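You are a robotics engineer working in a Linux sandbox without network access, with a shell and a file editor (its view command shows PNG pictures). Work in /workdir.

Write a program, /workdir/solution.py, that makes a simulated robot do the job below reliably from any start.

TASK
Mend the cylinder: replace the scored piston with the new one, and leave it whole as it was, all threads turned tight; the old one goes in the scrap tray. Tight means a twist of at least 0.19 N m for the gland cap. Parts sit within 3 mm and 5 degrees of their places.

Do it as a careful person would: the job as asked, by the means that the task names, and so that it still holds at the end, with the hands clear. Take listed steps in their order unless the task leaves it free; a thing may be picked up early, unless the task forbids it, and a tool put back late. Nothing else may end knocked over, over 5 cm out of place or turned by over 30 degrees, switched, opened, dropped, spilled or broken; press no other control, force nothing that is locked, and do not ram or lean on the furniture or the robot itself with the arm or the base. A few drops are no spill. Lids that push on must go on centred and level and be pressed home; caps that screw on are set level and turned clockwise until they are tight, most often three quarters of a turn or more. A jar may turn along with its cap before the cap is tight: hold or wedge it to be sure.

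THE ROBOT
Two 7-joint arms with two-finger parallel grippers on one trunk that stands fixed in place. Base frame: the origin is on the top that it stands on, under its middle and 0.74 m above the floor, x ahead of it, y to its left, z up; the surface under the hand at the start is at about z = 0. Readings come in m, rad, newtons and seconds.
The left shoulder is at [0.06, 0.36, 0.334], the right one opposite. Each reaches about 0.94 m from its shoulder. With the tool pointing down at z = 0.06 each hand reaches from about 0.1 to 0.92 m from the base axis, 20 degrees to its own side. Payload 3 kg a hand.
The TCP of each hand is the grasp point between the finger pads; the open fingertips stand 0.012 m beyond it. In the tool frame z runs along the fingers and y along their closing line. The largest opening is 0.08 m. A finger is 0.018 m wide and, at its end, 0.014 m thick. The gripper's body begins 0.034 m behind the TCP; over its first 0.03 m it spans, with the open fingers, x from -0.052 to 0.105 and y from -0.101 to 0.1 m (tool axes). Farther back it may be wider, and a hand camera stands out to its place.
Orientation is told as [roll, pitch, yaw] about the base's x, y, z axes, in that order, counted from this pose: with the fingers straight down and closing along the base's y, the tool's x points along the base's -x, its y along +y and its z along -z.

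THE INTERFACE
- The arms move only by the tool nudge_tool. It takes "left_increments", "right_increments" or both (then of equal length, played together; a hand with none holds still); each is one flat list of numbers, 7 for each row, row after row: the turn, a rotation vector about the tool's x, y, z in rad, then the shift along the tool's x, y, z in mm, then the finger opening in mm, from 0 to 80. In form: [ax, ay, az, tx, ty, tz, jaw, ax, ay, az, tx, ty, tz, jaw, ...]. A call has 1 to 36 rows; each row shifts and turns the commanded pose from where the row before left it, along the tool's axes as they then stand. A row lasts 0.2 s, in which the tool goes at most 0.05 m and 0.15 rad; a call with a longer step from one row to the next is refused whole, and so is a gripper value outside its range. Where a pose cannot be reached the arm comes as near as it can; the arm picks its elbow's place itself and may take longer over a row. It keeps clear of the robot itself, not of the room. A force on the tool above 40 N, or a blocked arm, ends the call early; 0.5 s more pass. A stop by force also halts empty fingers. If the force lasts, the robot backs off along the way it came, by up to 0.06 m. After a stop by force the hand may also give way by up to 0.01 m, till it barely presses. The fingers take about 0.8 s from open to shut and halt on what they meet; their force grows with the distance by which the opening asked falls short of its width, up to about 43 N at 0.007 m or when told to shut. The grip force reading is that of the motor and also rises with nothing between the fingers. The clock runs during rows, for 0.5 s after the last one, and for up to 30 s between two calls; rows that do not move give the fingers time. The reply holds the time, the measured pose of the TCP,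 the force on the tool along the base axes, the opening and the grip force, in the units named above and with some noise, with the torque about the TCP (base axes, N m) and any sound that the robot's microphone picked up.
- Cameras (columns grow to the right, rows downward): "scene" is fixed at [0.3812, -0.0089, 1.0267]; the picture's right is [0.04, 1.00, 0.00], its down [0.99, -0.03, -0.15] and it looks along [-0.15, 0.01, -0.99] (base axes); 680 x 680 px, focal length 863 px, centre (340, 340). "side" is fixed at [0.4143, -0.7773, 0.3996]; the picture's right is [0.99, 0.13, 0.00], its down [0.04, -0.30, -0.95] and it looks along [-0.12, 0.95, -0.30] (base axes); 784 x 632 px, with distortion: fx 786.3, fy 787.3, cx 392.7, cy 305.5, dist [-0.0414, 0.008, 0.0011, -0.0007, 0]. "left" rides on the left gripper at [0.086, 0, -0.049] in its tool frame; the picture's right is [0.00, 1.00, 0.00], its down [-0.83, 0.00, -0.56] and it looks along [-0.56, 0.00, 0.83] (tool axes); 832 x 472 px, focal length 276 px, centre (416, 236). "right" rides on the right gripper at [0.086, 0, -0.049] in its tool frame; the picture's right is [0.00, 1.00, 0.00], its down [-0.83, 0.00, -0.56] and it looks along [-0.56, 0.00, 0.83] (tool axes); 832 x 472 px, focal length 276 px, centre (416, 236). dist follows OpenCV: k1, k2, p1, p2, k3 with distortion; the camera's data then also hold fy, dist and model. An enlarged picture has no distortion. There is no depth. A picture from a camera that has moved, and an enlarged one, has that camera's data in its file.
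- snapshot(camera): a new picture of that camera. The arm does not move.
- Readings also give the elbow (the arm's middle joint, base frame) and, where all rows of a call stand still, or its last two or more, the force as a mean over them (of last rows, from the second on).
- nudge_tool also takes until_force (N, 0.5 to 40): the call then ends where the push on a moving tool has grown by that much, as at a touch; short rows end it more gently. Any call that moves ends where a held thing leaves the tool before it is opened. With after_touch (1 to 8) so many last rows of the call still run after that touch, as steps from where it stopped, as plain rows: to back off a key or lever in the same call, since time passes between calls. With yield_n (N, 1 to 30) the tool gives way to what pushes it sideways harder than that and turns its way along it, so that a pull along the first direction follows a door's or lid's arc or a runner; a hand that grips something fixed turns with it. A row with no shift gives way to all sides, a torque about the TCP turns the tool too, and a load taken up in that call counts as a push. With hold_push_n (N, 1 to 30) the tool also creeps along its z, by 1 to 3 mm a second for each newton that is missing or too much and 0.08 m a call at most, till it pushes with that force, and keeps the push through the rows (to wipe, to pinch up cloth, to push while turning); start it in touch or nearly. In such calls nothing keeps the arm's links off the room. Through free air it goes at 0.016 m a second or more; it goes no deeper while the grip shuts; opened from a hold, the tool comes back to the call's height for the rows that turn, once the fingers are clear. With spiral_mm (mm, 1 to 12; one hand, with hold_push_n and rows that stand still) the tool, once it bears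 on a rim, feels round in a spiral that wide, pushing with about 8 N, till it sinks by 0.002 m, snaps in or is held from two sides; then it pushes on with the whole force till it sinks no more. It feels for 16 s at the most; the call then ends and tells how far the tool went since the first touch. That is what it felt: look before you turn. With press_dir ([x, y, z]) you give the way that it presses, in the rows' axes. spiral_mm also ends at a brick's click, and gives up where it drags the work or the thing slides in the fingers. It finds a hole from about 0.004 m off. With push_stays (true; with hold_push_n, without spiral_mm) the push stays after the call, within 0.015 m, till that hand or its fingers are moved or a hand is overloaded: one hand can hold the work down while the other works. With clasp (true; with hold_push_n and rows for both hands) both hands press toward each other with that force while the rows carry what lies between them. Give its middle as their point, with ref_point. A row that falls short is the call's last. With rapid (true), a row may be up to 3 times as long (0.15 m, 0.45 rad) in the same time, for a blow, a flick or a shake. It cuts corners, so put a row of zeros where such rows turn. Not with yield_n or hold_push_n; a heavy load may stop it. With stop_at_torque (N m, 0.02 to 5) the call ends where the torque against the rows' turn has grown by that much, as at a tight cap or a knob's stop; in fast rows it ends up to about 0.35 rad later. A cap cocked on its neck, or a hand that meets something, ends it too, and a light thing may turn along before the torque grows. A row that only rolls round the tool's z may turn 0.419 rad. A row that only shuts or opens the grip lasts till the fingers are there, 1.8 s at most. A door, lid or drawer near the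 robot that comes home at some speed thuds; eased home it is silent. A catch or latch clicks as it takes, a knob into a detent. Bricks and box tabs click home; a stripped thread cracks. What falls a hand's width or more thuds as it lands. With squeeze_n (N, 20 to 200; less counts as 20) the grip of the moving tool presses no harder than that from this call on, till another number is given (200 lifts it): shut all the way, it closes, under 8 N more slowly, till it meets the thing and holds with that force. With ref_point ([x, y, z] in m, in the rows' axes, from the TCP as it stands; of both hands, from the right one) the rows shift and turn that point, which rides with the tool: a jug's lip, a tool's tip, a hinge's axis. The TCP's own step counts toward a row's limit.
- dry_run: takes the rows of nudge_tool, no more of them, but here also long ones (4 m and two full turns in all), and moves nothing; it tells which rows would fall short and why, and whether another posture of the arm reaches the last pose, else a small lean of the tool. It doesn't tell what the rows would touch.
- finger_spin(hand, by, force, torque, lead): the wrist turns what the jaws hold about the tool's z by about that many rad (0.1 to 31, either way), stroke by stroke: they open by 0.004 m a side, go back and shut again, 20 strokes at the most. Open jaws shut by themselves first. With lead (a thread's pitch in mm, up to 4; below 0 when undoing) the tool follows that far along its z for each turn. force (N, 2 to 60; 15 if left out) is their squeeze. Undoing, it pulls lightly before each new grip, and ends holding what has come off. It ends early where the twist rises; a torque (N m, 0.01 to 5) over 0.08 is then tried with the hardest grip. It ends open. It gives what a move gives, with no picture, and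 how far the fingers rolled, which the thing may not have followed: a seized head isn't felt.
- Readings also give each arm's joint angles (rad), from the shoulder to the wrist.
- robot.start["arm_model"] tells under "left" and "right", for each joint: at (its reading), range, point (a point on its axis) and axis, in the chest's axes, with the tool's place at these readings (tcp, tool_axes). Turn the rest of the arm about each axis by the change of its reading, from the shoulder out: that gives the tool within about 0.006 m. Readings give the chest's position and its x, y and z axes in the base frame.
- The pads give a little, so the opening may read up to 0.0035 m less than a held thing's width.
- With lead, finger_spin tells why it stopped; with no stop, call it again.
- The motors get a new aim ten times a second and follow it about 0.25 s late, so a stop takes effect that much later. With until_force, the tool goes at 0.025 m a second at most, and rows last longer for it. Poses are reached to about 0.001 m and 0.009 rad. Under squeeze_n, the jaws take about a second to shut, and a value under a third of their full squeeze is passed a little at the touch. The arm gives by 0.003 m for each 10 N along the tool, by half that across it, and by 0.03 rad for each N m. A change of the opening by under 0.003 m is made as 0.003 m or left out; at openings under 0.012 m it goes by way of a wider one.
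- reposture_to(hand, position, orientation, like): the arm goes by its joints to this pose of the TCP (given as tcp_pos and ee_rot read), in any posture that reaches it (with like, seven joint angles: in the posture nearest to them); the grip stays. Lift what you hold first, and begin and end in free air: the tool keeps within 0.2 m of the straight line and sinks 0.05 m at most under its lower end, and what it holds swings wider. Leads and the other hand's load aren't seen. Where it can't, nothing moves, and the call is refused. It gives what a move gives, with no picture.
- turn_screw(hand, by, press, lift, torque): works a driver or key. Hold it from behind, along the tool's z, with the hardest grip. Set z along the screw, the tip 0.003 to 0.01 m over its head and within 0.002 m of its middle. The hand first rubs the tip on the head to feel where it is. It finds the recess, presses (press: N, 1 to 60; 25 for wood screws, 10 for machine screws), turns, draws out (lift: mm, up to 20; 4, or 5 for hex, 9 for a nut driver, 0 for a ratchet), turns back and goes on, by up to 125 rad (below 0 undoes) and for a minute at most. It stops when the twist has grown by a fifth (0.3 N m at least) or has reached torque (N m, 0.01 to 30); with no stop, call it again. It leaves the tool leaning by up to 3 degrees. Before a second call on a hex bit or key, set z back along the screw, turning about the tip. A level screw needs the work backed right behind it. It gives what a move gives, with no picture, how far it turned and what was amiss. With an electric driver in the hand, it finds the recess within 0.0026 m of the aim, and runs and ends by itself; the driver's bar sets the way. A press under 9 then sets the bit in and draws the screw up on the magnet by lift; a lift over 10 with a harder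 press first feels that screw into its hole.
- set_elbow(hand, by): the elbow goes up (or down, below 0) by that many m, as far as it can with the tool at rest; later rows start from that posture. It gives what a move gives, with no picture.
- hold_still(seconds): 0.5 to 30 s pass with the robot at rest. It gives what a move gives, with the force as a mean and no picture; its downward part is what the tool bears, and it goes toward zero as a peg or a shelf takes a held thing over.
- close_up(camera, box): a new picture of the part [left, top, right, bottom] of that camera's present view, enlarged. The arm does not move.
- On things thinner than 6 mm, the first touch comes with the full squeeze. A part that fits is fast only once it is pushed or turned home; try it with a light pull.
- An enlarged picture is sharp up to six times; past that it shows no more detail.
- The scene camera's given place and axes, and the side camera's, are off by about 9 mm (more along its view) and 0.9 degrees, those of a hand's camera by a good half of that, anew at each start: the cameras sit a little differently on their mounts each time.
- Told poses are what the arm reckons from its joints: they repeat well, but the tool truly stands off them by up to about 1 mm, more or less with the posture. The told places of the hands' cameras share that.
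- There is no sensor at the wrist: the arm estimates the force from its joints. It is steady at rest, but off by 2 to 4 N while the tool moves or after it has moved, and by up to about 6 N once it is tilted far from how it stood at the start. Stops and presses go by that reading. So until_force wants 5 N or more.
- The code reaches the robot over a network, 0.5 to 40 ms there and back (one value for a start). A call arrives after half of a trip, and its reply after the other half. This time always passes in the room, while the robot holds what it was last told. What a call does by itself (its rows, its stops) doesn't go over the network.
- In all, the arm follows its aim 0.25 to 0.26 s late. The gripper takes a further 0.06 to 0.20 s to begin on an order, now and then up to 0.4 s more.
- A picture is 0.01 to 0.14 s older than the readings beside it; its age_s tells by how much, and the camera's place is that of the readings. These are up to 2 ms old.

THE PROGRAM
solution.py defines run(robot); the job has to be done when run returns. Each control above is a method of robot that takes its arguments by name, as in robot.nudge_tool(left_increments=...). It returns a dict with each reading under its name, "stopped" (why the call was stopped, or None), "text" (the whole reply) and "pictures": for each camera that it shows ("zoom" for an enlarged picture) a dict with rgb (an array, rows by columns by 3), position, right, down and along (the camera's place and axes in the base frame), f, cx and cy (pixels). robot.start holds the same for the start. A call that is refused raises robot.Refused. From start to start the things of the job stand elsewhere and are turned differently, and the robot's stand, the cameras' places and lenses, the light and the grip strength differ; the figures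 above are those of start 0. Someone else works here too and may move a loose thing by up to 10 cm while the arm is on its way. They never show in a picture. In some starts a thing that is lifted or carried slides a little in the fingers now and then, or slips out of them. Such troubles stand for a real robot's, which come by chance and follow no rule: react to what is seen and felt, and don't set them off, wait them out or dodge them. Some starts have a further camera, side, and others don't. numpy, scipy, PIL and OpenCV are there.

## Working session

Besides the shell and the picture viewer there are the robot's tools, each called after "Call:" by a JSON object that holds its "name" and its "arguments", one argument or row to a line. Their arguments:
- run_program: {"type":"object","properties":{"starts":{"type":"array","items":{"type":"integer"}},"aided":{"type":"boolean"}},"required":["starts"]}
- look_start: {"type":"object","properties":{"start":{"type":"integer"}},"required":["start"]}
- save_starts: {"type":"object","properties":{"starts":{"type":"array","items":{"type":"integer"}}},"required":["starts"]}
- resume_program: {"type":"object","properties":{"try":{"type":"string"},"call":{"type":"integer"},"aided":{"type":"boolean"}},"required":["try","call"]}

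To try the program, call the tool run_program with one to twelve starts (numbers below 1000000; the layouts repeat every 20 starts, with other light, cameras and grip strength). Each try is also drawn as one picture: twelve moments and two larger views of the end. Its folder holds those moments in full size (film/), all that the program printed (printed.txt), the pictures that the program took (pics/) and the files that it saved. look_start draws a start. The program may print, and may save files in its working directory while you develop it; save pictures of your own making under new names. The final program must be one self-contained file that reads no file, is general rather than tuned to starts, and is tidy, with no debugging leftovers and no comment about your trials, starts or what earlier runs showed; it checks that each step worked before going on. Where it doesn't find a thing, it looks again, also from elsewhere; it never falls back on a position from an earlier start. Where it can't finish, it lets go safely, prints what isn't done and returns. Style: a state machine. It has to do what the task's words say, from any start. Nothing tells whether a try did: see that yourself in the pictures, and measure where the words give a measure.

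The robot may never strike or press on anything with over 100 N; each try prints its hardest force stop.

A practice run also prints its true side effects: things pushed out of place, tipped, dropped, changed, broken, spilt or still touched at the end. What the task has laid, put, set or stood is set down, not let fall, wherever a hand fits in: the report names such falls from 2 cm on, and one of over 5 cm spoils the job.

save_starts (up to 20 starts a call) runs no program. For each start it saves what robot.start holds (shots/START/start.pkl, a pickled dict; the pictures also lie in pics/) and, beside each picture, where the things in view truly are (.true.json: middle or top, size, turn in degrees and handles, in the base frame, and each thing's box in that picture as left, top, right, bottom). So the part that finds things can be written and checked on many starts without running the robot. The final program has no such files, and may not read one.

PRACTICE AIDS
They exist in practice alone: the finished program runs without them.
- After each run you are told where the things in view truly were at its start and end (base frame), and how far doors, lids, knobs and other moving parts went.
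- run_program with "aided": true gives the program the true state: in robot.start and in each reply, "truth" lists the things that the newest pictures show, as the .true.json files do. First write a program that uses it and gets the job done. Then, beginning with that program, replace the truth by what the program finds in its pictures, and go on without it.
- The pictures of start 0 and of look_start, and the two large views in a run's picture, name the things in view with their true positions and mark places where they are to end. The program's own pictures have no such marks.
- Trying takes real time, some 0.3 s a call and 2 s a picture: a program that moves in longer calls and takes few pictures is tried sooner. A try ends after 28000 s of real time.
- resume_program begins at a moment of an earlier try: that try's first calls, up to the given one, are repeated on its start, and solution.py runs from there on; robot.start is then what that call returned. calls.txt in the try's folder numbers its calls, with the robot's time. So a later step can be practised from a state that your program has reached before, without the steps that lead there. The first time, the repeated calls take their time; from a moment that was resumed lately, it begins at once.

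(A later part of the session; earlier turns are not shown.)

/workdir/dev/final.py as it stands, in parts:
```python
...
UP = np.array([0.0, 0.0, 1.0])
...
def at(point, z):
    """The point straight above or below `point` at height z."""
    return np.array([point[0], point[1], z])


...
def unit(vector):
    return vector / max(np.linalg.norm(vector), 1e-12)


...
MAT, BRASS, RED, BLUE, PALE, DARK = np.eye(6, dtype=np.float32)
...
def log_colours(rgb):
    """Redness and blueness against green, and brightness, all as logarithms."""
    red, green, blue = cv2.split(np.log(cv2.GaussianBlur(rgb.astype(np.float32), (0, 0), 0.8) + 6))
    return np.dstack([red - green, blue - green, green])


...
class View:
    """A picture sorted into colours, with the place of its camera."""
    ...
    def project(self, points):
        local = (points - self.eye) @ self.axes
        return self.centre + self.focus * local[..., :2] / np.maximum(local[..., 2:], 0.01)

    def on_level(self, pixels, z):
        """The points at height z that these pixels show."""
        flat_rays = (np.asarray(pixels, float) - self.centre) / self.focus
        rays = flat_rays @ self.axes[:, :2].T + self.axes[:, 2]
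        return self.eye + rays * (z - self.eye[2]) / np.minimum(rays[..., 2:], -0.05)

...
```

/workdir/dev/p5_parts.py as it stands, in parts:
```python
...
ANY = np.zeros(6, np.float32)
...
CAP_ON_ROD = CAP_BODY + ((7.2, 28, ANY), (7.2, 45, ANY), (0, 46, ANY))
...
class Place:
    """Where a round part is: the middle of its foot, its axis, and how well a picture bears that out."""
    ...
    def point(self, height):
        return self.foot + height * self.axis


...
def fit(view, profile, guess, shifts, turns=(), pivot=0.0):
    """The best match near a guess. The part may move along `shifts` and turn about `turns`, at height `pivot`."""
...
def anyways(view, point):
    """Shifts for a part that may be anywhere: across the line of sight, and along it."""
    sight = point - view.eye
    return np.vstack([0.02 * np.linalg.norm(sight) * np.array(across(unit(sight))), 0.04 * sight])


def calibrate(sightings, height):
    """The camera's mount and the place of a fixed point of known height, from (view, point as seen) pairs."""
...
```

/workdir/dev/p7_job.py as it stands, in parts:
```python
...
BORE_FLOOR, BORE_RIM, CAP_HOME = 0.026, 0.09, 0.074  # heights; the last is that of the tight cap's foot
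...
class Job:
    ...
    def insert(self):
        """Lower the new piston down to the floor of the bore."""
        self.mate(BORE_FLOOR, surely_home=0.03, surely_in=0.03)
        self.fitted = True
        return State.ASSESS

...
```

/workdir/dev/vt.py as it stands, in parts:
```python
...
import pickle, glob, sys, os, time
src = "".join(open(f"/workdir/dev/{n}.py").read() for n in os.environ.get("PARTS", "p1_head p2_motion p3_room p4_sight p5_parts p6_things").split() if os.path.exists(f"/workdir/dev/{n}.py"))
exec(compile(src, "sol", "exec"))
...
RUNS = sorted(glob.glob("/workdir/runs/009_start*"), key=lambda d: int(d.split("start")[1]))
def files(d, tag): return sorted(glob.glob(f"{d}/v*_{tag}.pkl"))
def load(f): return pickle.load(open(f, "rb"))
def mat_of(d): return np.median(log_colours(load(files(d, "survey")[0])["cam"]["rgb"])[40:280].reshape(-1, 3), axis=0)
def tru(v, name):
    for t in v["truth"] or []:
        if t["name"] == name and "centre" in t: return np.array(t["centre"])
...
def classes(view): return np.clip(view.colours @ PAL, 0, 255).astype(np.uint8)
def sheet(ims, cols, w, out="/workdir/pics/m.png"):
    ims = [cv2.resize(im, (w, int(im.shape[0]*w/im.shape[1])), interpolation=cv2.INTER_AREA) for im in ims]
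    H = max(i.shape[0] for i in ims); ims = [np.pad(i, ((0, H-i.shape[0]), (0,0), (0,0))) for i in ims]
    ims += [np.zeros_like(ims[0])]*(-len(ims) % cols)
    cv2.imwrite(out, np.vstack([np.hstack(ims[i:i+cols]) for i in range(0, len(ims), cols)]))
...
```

View /workdir/pics/m.png

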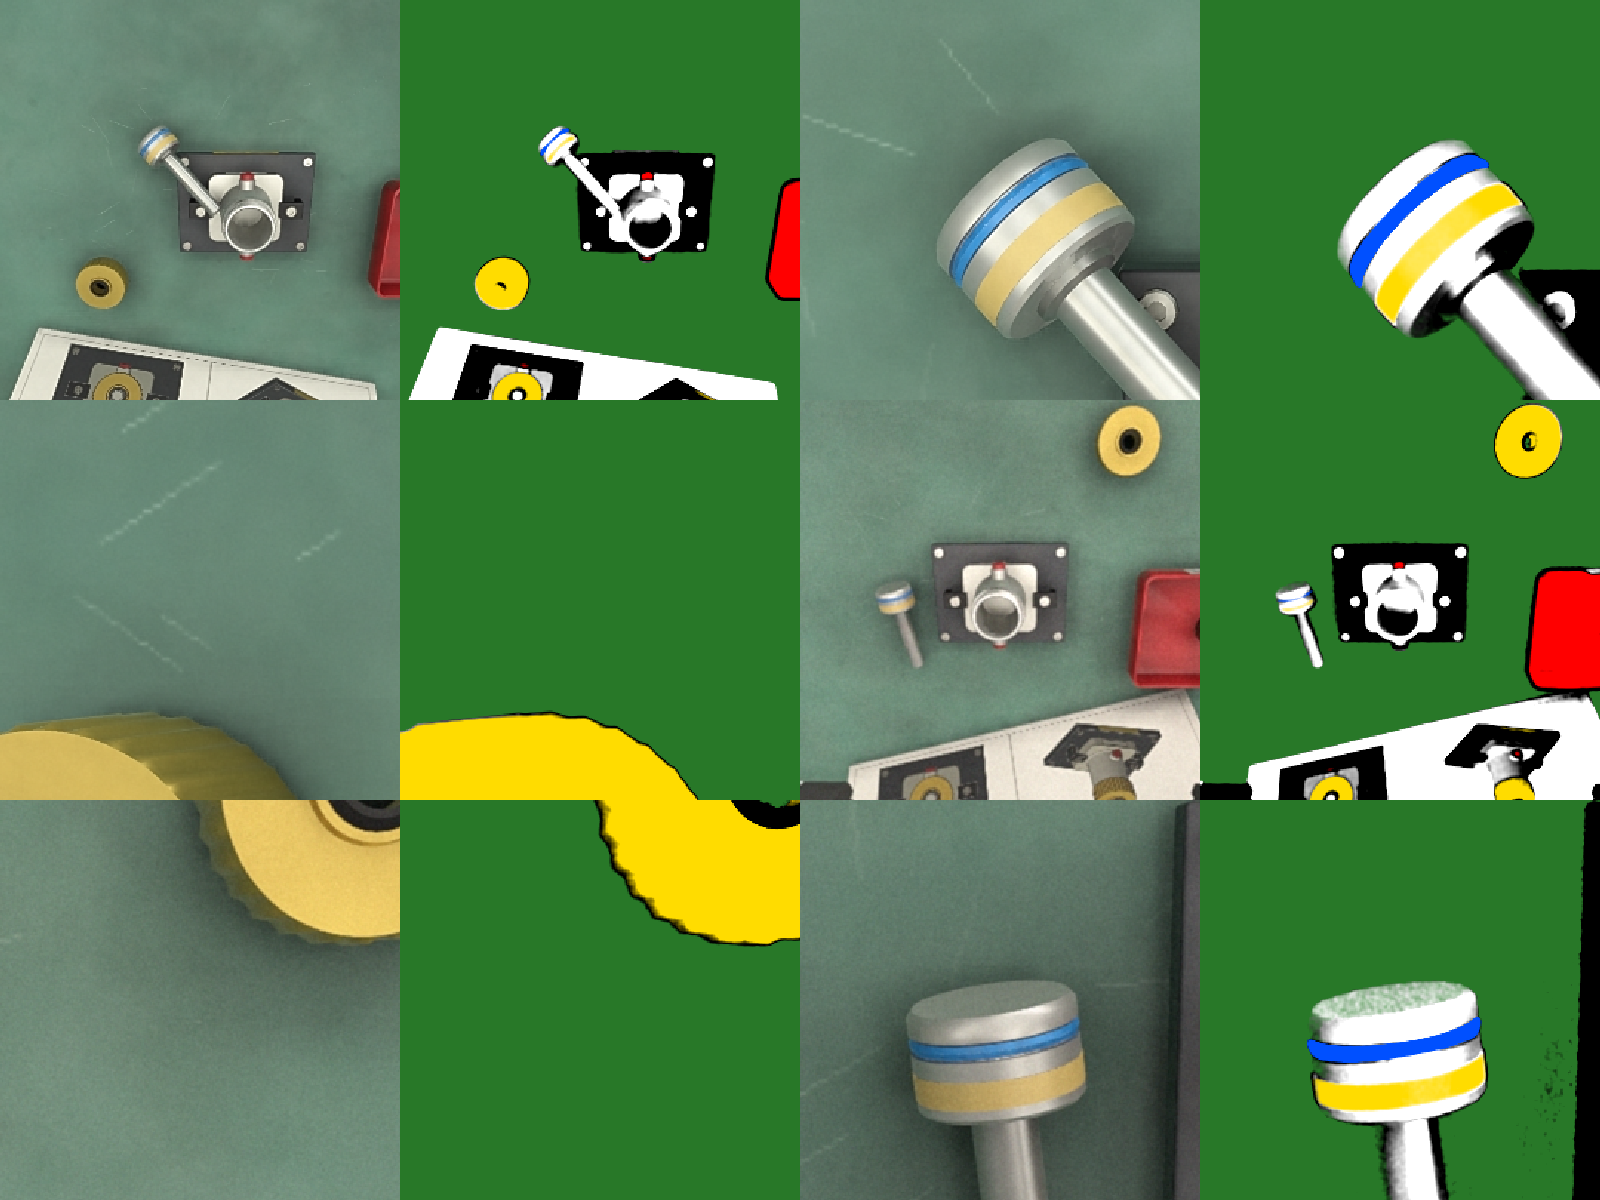

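View /workdir/runs/013_start1/film.png

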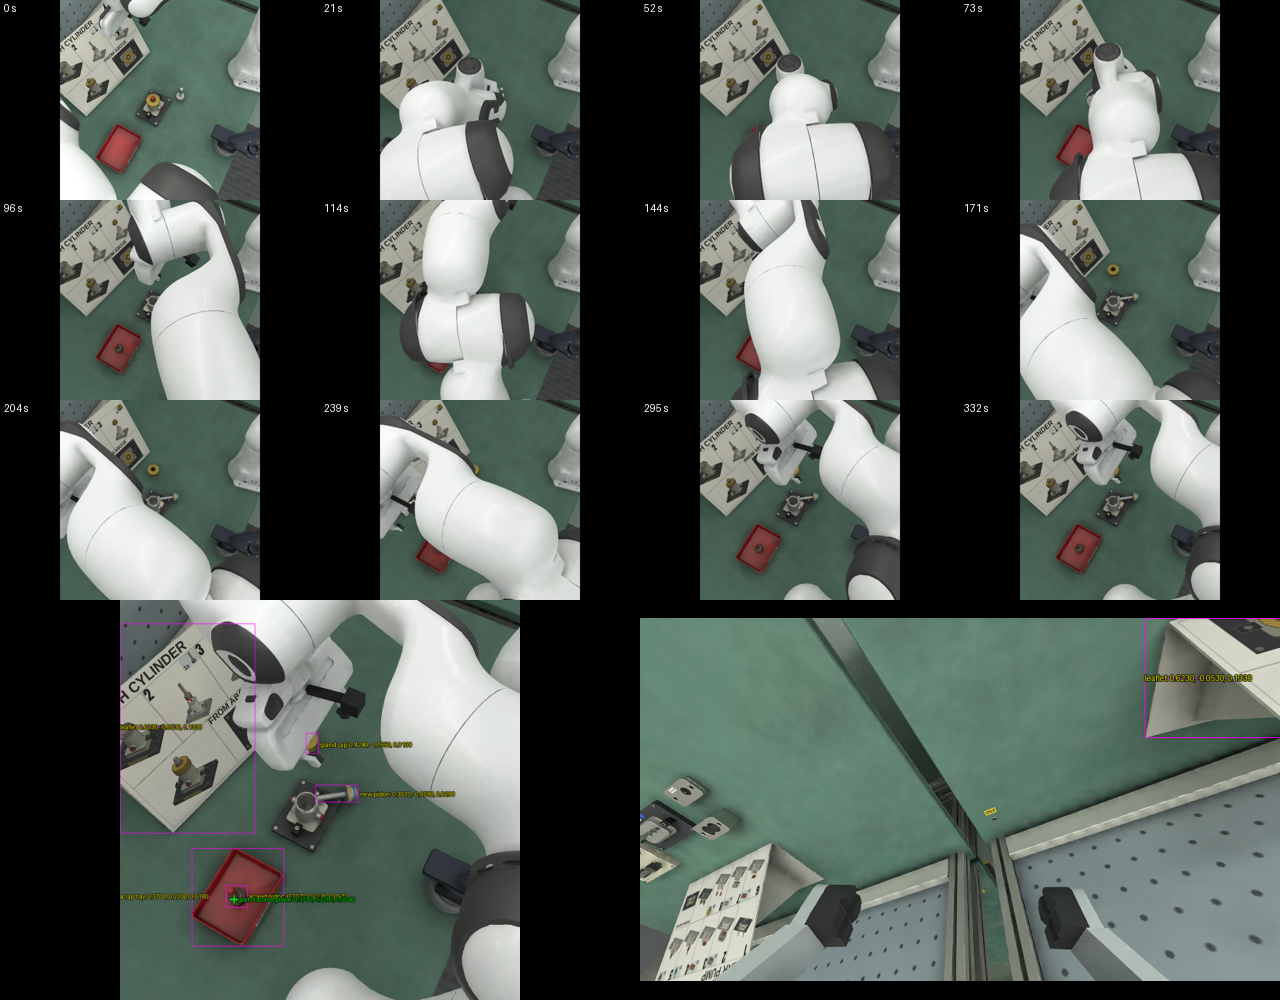

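```bash
cd /workdir && cat > /tmp/a.py <<'EOF'
import sys; sys.path.insert(0,'/workdir/dev')
from vt import *
ims=[]
for d in RUNS[:3]:
    mat=mat_of(d)
    for tag in ('oldheld','t1'):
        fs=files(d,tag)
        if not fs: continue
        v=load(fs[0]); rgb=v['cam']['rgb']; view=View(v['cam'],mat,np.zeros(6))
        ims+= [rgb[:,:,::-1].copy()]
d='/workdir/runs/013_start1'
for n in ('v071_assess','v077_assess','v082_assess','v088_assess'):
    ims.append(load(f'{d}/{n}.pkl')['cam']['rgb'][:,:,::-1].copy())
sheet(ims,3,600)
EOF
python3 /tmp/a.py
```

```text
(no output)
```

View /workdir/pics/m.png

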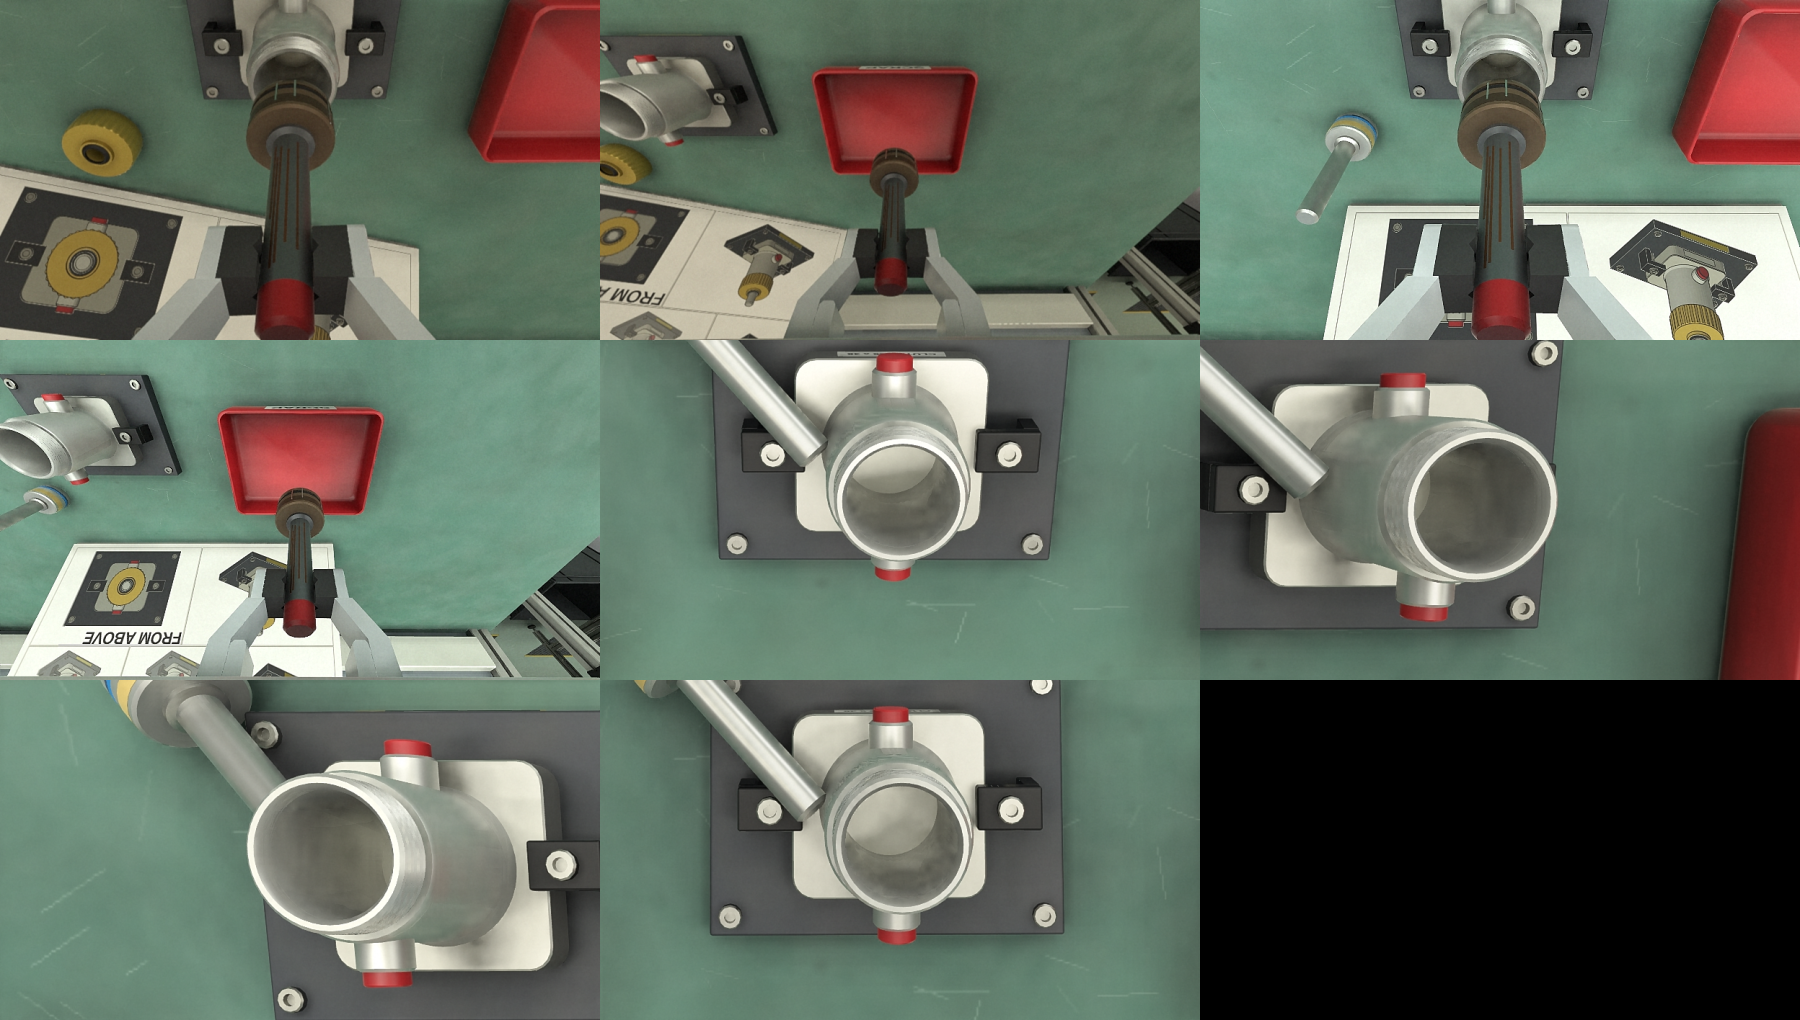

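```bash
cd /workdir && cat > /tmp/a.py <<'EOF'
import sys; sys.path.insert(0,'/workdir/dev')
from vt import *
v=load('/workdir/runs/013_start1/v070_assess.pkl'); print([t for t in v['truth'] if 'new' in t['name']])
PROF=((0,0,ANY),(18,0,DARK),(18,4,DARK),(18,9,DARK),(18,12,DARK),(18,19,DARK),(17,22,DARK),(10,22,DARK),(7,24,DARK),(7,60,DARK),(0,60,DARK))
for d in RUNS:
    fs=files(d,'oldheld')
    if not fs: continue
    mat=mat_of(d); v=load(fs[0]); rgb=v['cam']['rgb']; lc=log_colours(rgb)-mat
    f=lambda x,y,r=5: np.median(lc[y-r:y+r,x-r:x+r],axis=(0,1)).round(2)
    print(d[-7:], 'top',f(365,195),'top2',f(440,200),'side',f(430,125),'rod',f(403,260,12),'plate',f(310,105),'mat',f(600,260), 'tip', f(400,440))
ims=[]
for d in RUNS[:6]:
    fs=files(d,'oldheld'); mat=mat_of(d); v=load(fs[0]); view=View(v['cam'],mat,np.zeros(6))
    ims+=[v['cam']['rgb'][:330,250:580,::-1].copy(), classes(view)[:330,250:580]]
sheet(ims,4,330)
EOF
python3 /tmp/a.py
```

```text
[{'name': 'new piston', 'centre': [0.301, -0.059, 0.029], 'size': [0.036, 0.036, 0.094], 'yaw': 83.0, 'tilt': 74, 'foot_top_z': [-0.004, 0.062]}]
_start2 top [ 0.39 -0.07 -0.69] top2 [ 0.39 -0.06 -0.62] side [ 0.33 -0.07 -0.93] rod [ 0.19  0.05 -0.54] plate [ 0.22  0.13 -0.51] mat [-0.01 -0.01  0.01] tip [ 1.3   0.14 -1.1 ]
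_start8 top [ 0.4  -0.08 -0.58] top2 [ 0.25  0.08 -0.59] side [ 0.34 -0.09 -0.56] rod [ 0.31 -0.04 -0.64] plate [ 0.22  0.13 -0.46] mat [-0.01 -0.01  0.03] tip [ 1.18  0.12 -1.06]
_start9 top [ 0.23 -0.07 -0.79] top2 [ 0.42 -0.12 -0.76] side [ 0.27 -0.   -0.91] rod [ 0.3   0.   -0.78] plate [ 0.22  0.14 -0.67] mat [-0.02 -0.01 -0.04] tip [ 0.18  0.08 -0.61]
start11 top [ 0.01 -0.01  0.  ] top2 [ 0.41 -0.11 -0.66] side [ 0.29 -0.05 -0.89] rod [ 0.31 -0.04 -0.53] plate [ 0.23  0.13 -0.54] mat [-0.01 -0.01  0.06] tip [ 0.24  0.08 -0.65]
start12 top [ 0.42 -0.09 -0.6 ] top2 [ 0.43 -0.09 -0.69] side [ 0.28 -0.   -0.92] rod [ 0.2   0.05 -0.63] plate [ 0.23  0.13 -0.77] mat [-0.03 -0.02 -0.05] tip [ 1.43  0.13 -1.23]
start13 top [ 0.4  -0.09 -0.44] top2 [ 0.23  0.11 -0.32] side [ 0.33 -0.06 -0.85] rod [ 0.27 -0.01 -0.47] plate [ 0.24  0.12 -0.37] mat [-0.02 -0.    0.05] tip [ 0.74  0.11 -0.92]
start14 top [ 0.39 -0.08 -0.7 ] top2 [ 0.26  0.11 -0.33] side [ 0.34 -0.04 -0.85] rod [ 0.16  0.07 -0.48] plate [ 0.23  0.13 -0.5 ] mat [-0.02 -0.01  0.06] tip [ 0.17  0.09 -0.46]
start15 top [ 0.4  -0.08 -0.69] top2 [ 0.29  0.08 -0.69] side [ 0.31 -0.07 -0.79] rod [ 0.21  0.03 -0.62] plate [ 0.23  0.13 -0.48] mat [-0.02 -0.01  0.06] tip [ 1.41  0.12 -1.18]
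start16 top [ 0.39 -0.07 -0.49] top2 [ 0.24  0.12 -0.34] side [ 0.34 -0.03 -0.85] rod [ 0.33 -0.02 -0.61] plate [ 0.23  0.13 -0.51] mat [-0.   -0.02  0.06] tip [ 1.2   0.13 -0.98]
start17 top [ 0.4  -0.08 -0.58] top2 [ 0.23  0.08 -0.61] side [ 0.28 -0.09 -0.64] rod [ 0.32 -0.03 -0.74] plate [ 0.23  0.13 -0.52] mat [-0.01 -0.01 -0.  ] tip [ 1.32  0.12 -1.27]Traceback (most recent call last):
  File "/tmp/a.py", line 13, in <module>
    fs=files(d,'oldheld'); mat=mat_of(d); v=load(fs[0]); view=View(v['cam'],mat,np.zeros(6))
                                                 ~~^^^
IndexError: list index out of range
```

View /workdir/pics/m.png

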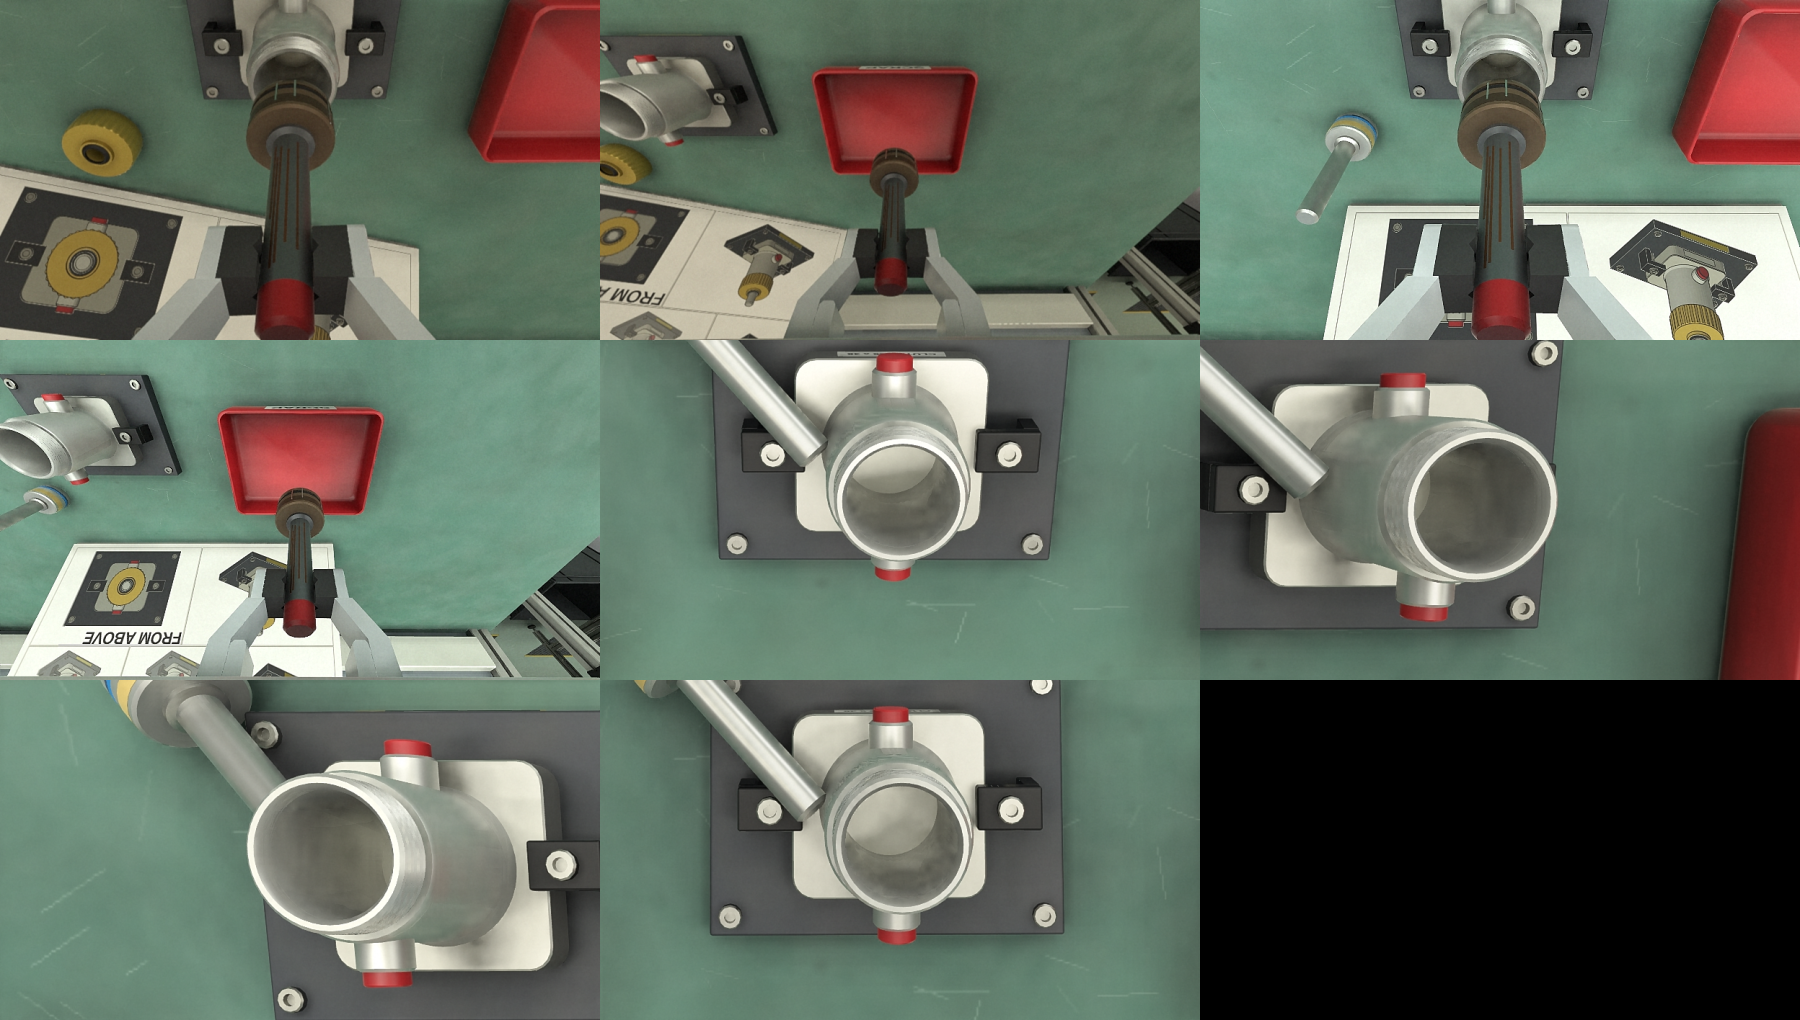

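```bash
cd /workdir && cat >> dev/vt.py <<'EOF'
def setup(d):
    """mat colour and mount of a run of the state machine"""
    fs = sorted(glob.glob(f"{d}/v*.pkl"))
    mat = np.median(log_colours(load(fs[0])["cam"]["rgb"][:236]), axis=(0, 1))
    cyl = at(tru(load(fs[0]), "gland cap"), CAP_HOME); sights = []
    for f in [fs[1]] + files(d, "measure")[1:4:2]:
        view = View(load(f)["cam"], mat, np.zeros(6))
        g = Place(view.on_level(view.project(cyl) if sights else np.array([416, 236]), CAP_HOME + 0.02) - 0.02 * UP)
        g = Place(view.on_level(np.argwhere(view.colours @ BRASS > 0.5).mean(0)[::-1], CAP_HOME + 0.02) - 0.02 * UP)
        sights.append((view, FIT(view, CAP_ON_ROD, g, anyways(view, g.foot)).point(0.013)))
    return mat, *calibrate(sights, CAP_HOME + 0.013)
FIT = lambda view, *a: fit(view, *a)
EOF
cat > /tmp/a.py <<'EOF'
import sys; sys.path.insert(0,'/workdir/dev')
from vt import *
d='/workdir/runs/013_start1'
mat,mount,c,w=setup(d); print(mount,c,w); c=at(c,0)
V=[View(load(f'{d}/{n}.pkl')['cam'],mat,mount) for n in ('v071_assess','v077_assess','v082_assess','v088_assess')]
org=[(600,340),(1200,340),(0,680),(600,680)]
def tri(name,*pts):
    A=np.zeros((3,3));b=np.zeros(3)
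    for v,o,p in zip(V,org,pts):
        if p is None: continue
        px=(np.array(p)-o)*832/600; r=unit(v.on_level(px,0)-v.eye); P=np.eye(3)-np.outer(r,r); A+=P; b+=P@v.eye
    print(name,((np.linalg.solve(A,b)-c)*1000).round(1))
tri('clamp bolt +y',(1009,455),None,(561,864),(1011,810))
tri('clamp bolt -y',(772,455),(1254,490),None,(769,811))
tri('plate bolt +x+y',(1032,544),(1522,608),None,(1045,915))
tri('plate bolt +x-y',(737,544),None,(291,999),(730,916))
tri('plate corner +x+y',(1049,559),(1537,628),None,(1063,934))
tri('plug near end',(894,357),(1403,376),(408,743),(890,710))
tri('plug far end',(892,577),(1424,616),(387,984),(897,940))
tri('rim centre',(902,499),(1486,505),(325,853),(902,847))
tri('clamp +y inner far corner',(976,472),None,(532,888),(978,829))
tri('clamp -y outer far corner',(742,472),(1207,511),None,(739,829))
tri('rod tip',(817,455),(1311,488),None,(815,811))
for z in (0.02,0.024,0.026):
  print(z,[((V[0].on_level((np.array(p)-org[0])*832/600,z)-c)*1000).round(1) for p in ((797,400),(987,400),(830,359),(830,531))], [((V[1].on_level((np.array(p)-org[1])*832/600,z)-c)*1000).round(1) for p in ((1268,540),(1489,410),(1330,384),(1330,586))])
EOF
python3 /tmp/a.py
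```

```text
Traceback (most recent call last):
  File "/tmp/a.py", line 4, in <module>
    mat,mount,c,w=setup(d); print(mount,c,w); c=at(c,0)
                  ~~~~~^^^
  File "/workdir/dev/vt.py", line 35, in setup
    cyl = at(tru(load(fs[0]), "gland cap"), CAP_HOME); sights = []
                                            ^^^^^^^^
NameError: name 'CAP_HOME' is not defined. Did you mean: 'CAP_BODY'?
```

```bash
cd /workdir && sed -i 's/p5_parts p6_things"/p5_parts p6_things p7_job"/' dev/vt.py && python3 /tmp/a.py
```

```text
[ 0.0026 -0.0077  0.0026  0.0024 -0.0001 -0.0002] [0.3347 0.0004 0.087 ] 0.7957595983633378
clamp bolt +y [-1.1 43.7 36.6]
clamp bolt -y [ -0.8 -44.3  35.7]
plate bolt +x+y [42.9 60.1 14.7]
plate bolt +x-y [ 42.7 -60.1  16.6]
plate corner +x+y [50.8 67.9 11.7]
plug near end [-38.   -0.4  40. ]
plug far end [36.2 -0.3 63.2]
rim centre [-1.3  0.1 88.5]
clamp +y inner far corner [ 6.4 32.3 33.2]
clamp -y outer far corner [  7.5 -56.2  27.9]
rod tip [ -1.8 -27.5  39.6]
0.02 [array([-17.8, -35.4,  20. ]), array([-18. ,  36.7,  20. ]), array([-33.4, -23. ,  20. ]), array([ 35.3, -22.5,  20. ])] [array([ 17.7, -32.4,  20. ]), array([-26.3,  39.6,  20. ]), array([-35.2, -14.5,  20. ]), array([ 33.8, -10.1,  20. ])]
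0.024 [array([-18.8, -35.3,  24. ]), array([-19.,  36.,  24.]), array([-34.3, -23. ,  24. ]), array([ 33.8, -22.5,  24. ])] [array([ 17.2, -34. ,  24. ]), array([-26.4,  37.3,  24. ]), array([-35.2, -16.4,  24. ]), array([ 33.1, -12. ,  24. ])]
0.026 [array([-19.3, -35.3,  26. ]), array([-19.5,  35.7,  26. ]), array([-34.7, -23.1,  26. ]), array([ 33. , -22.6,  26. ])] [array([ 16.9, -34.9,  26. ]), array([-26.5,  36.1,  26. ]), array([-35.2, -17.3,  26. ]), array([ 32.7, -12.9,  26. ])]
```

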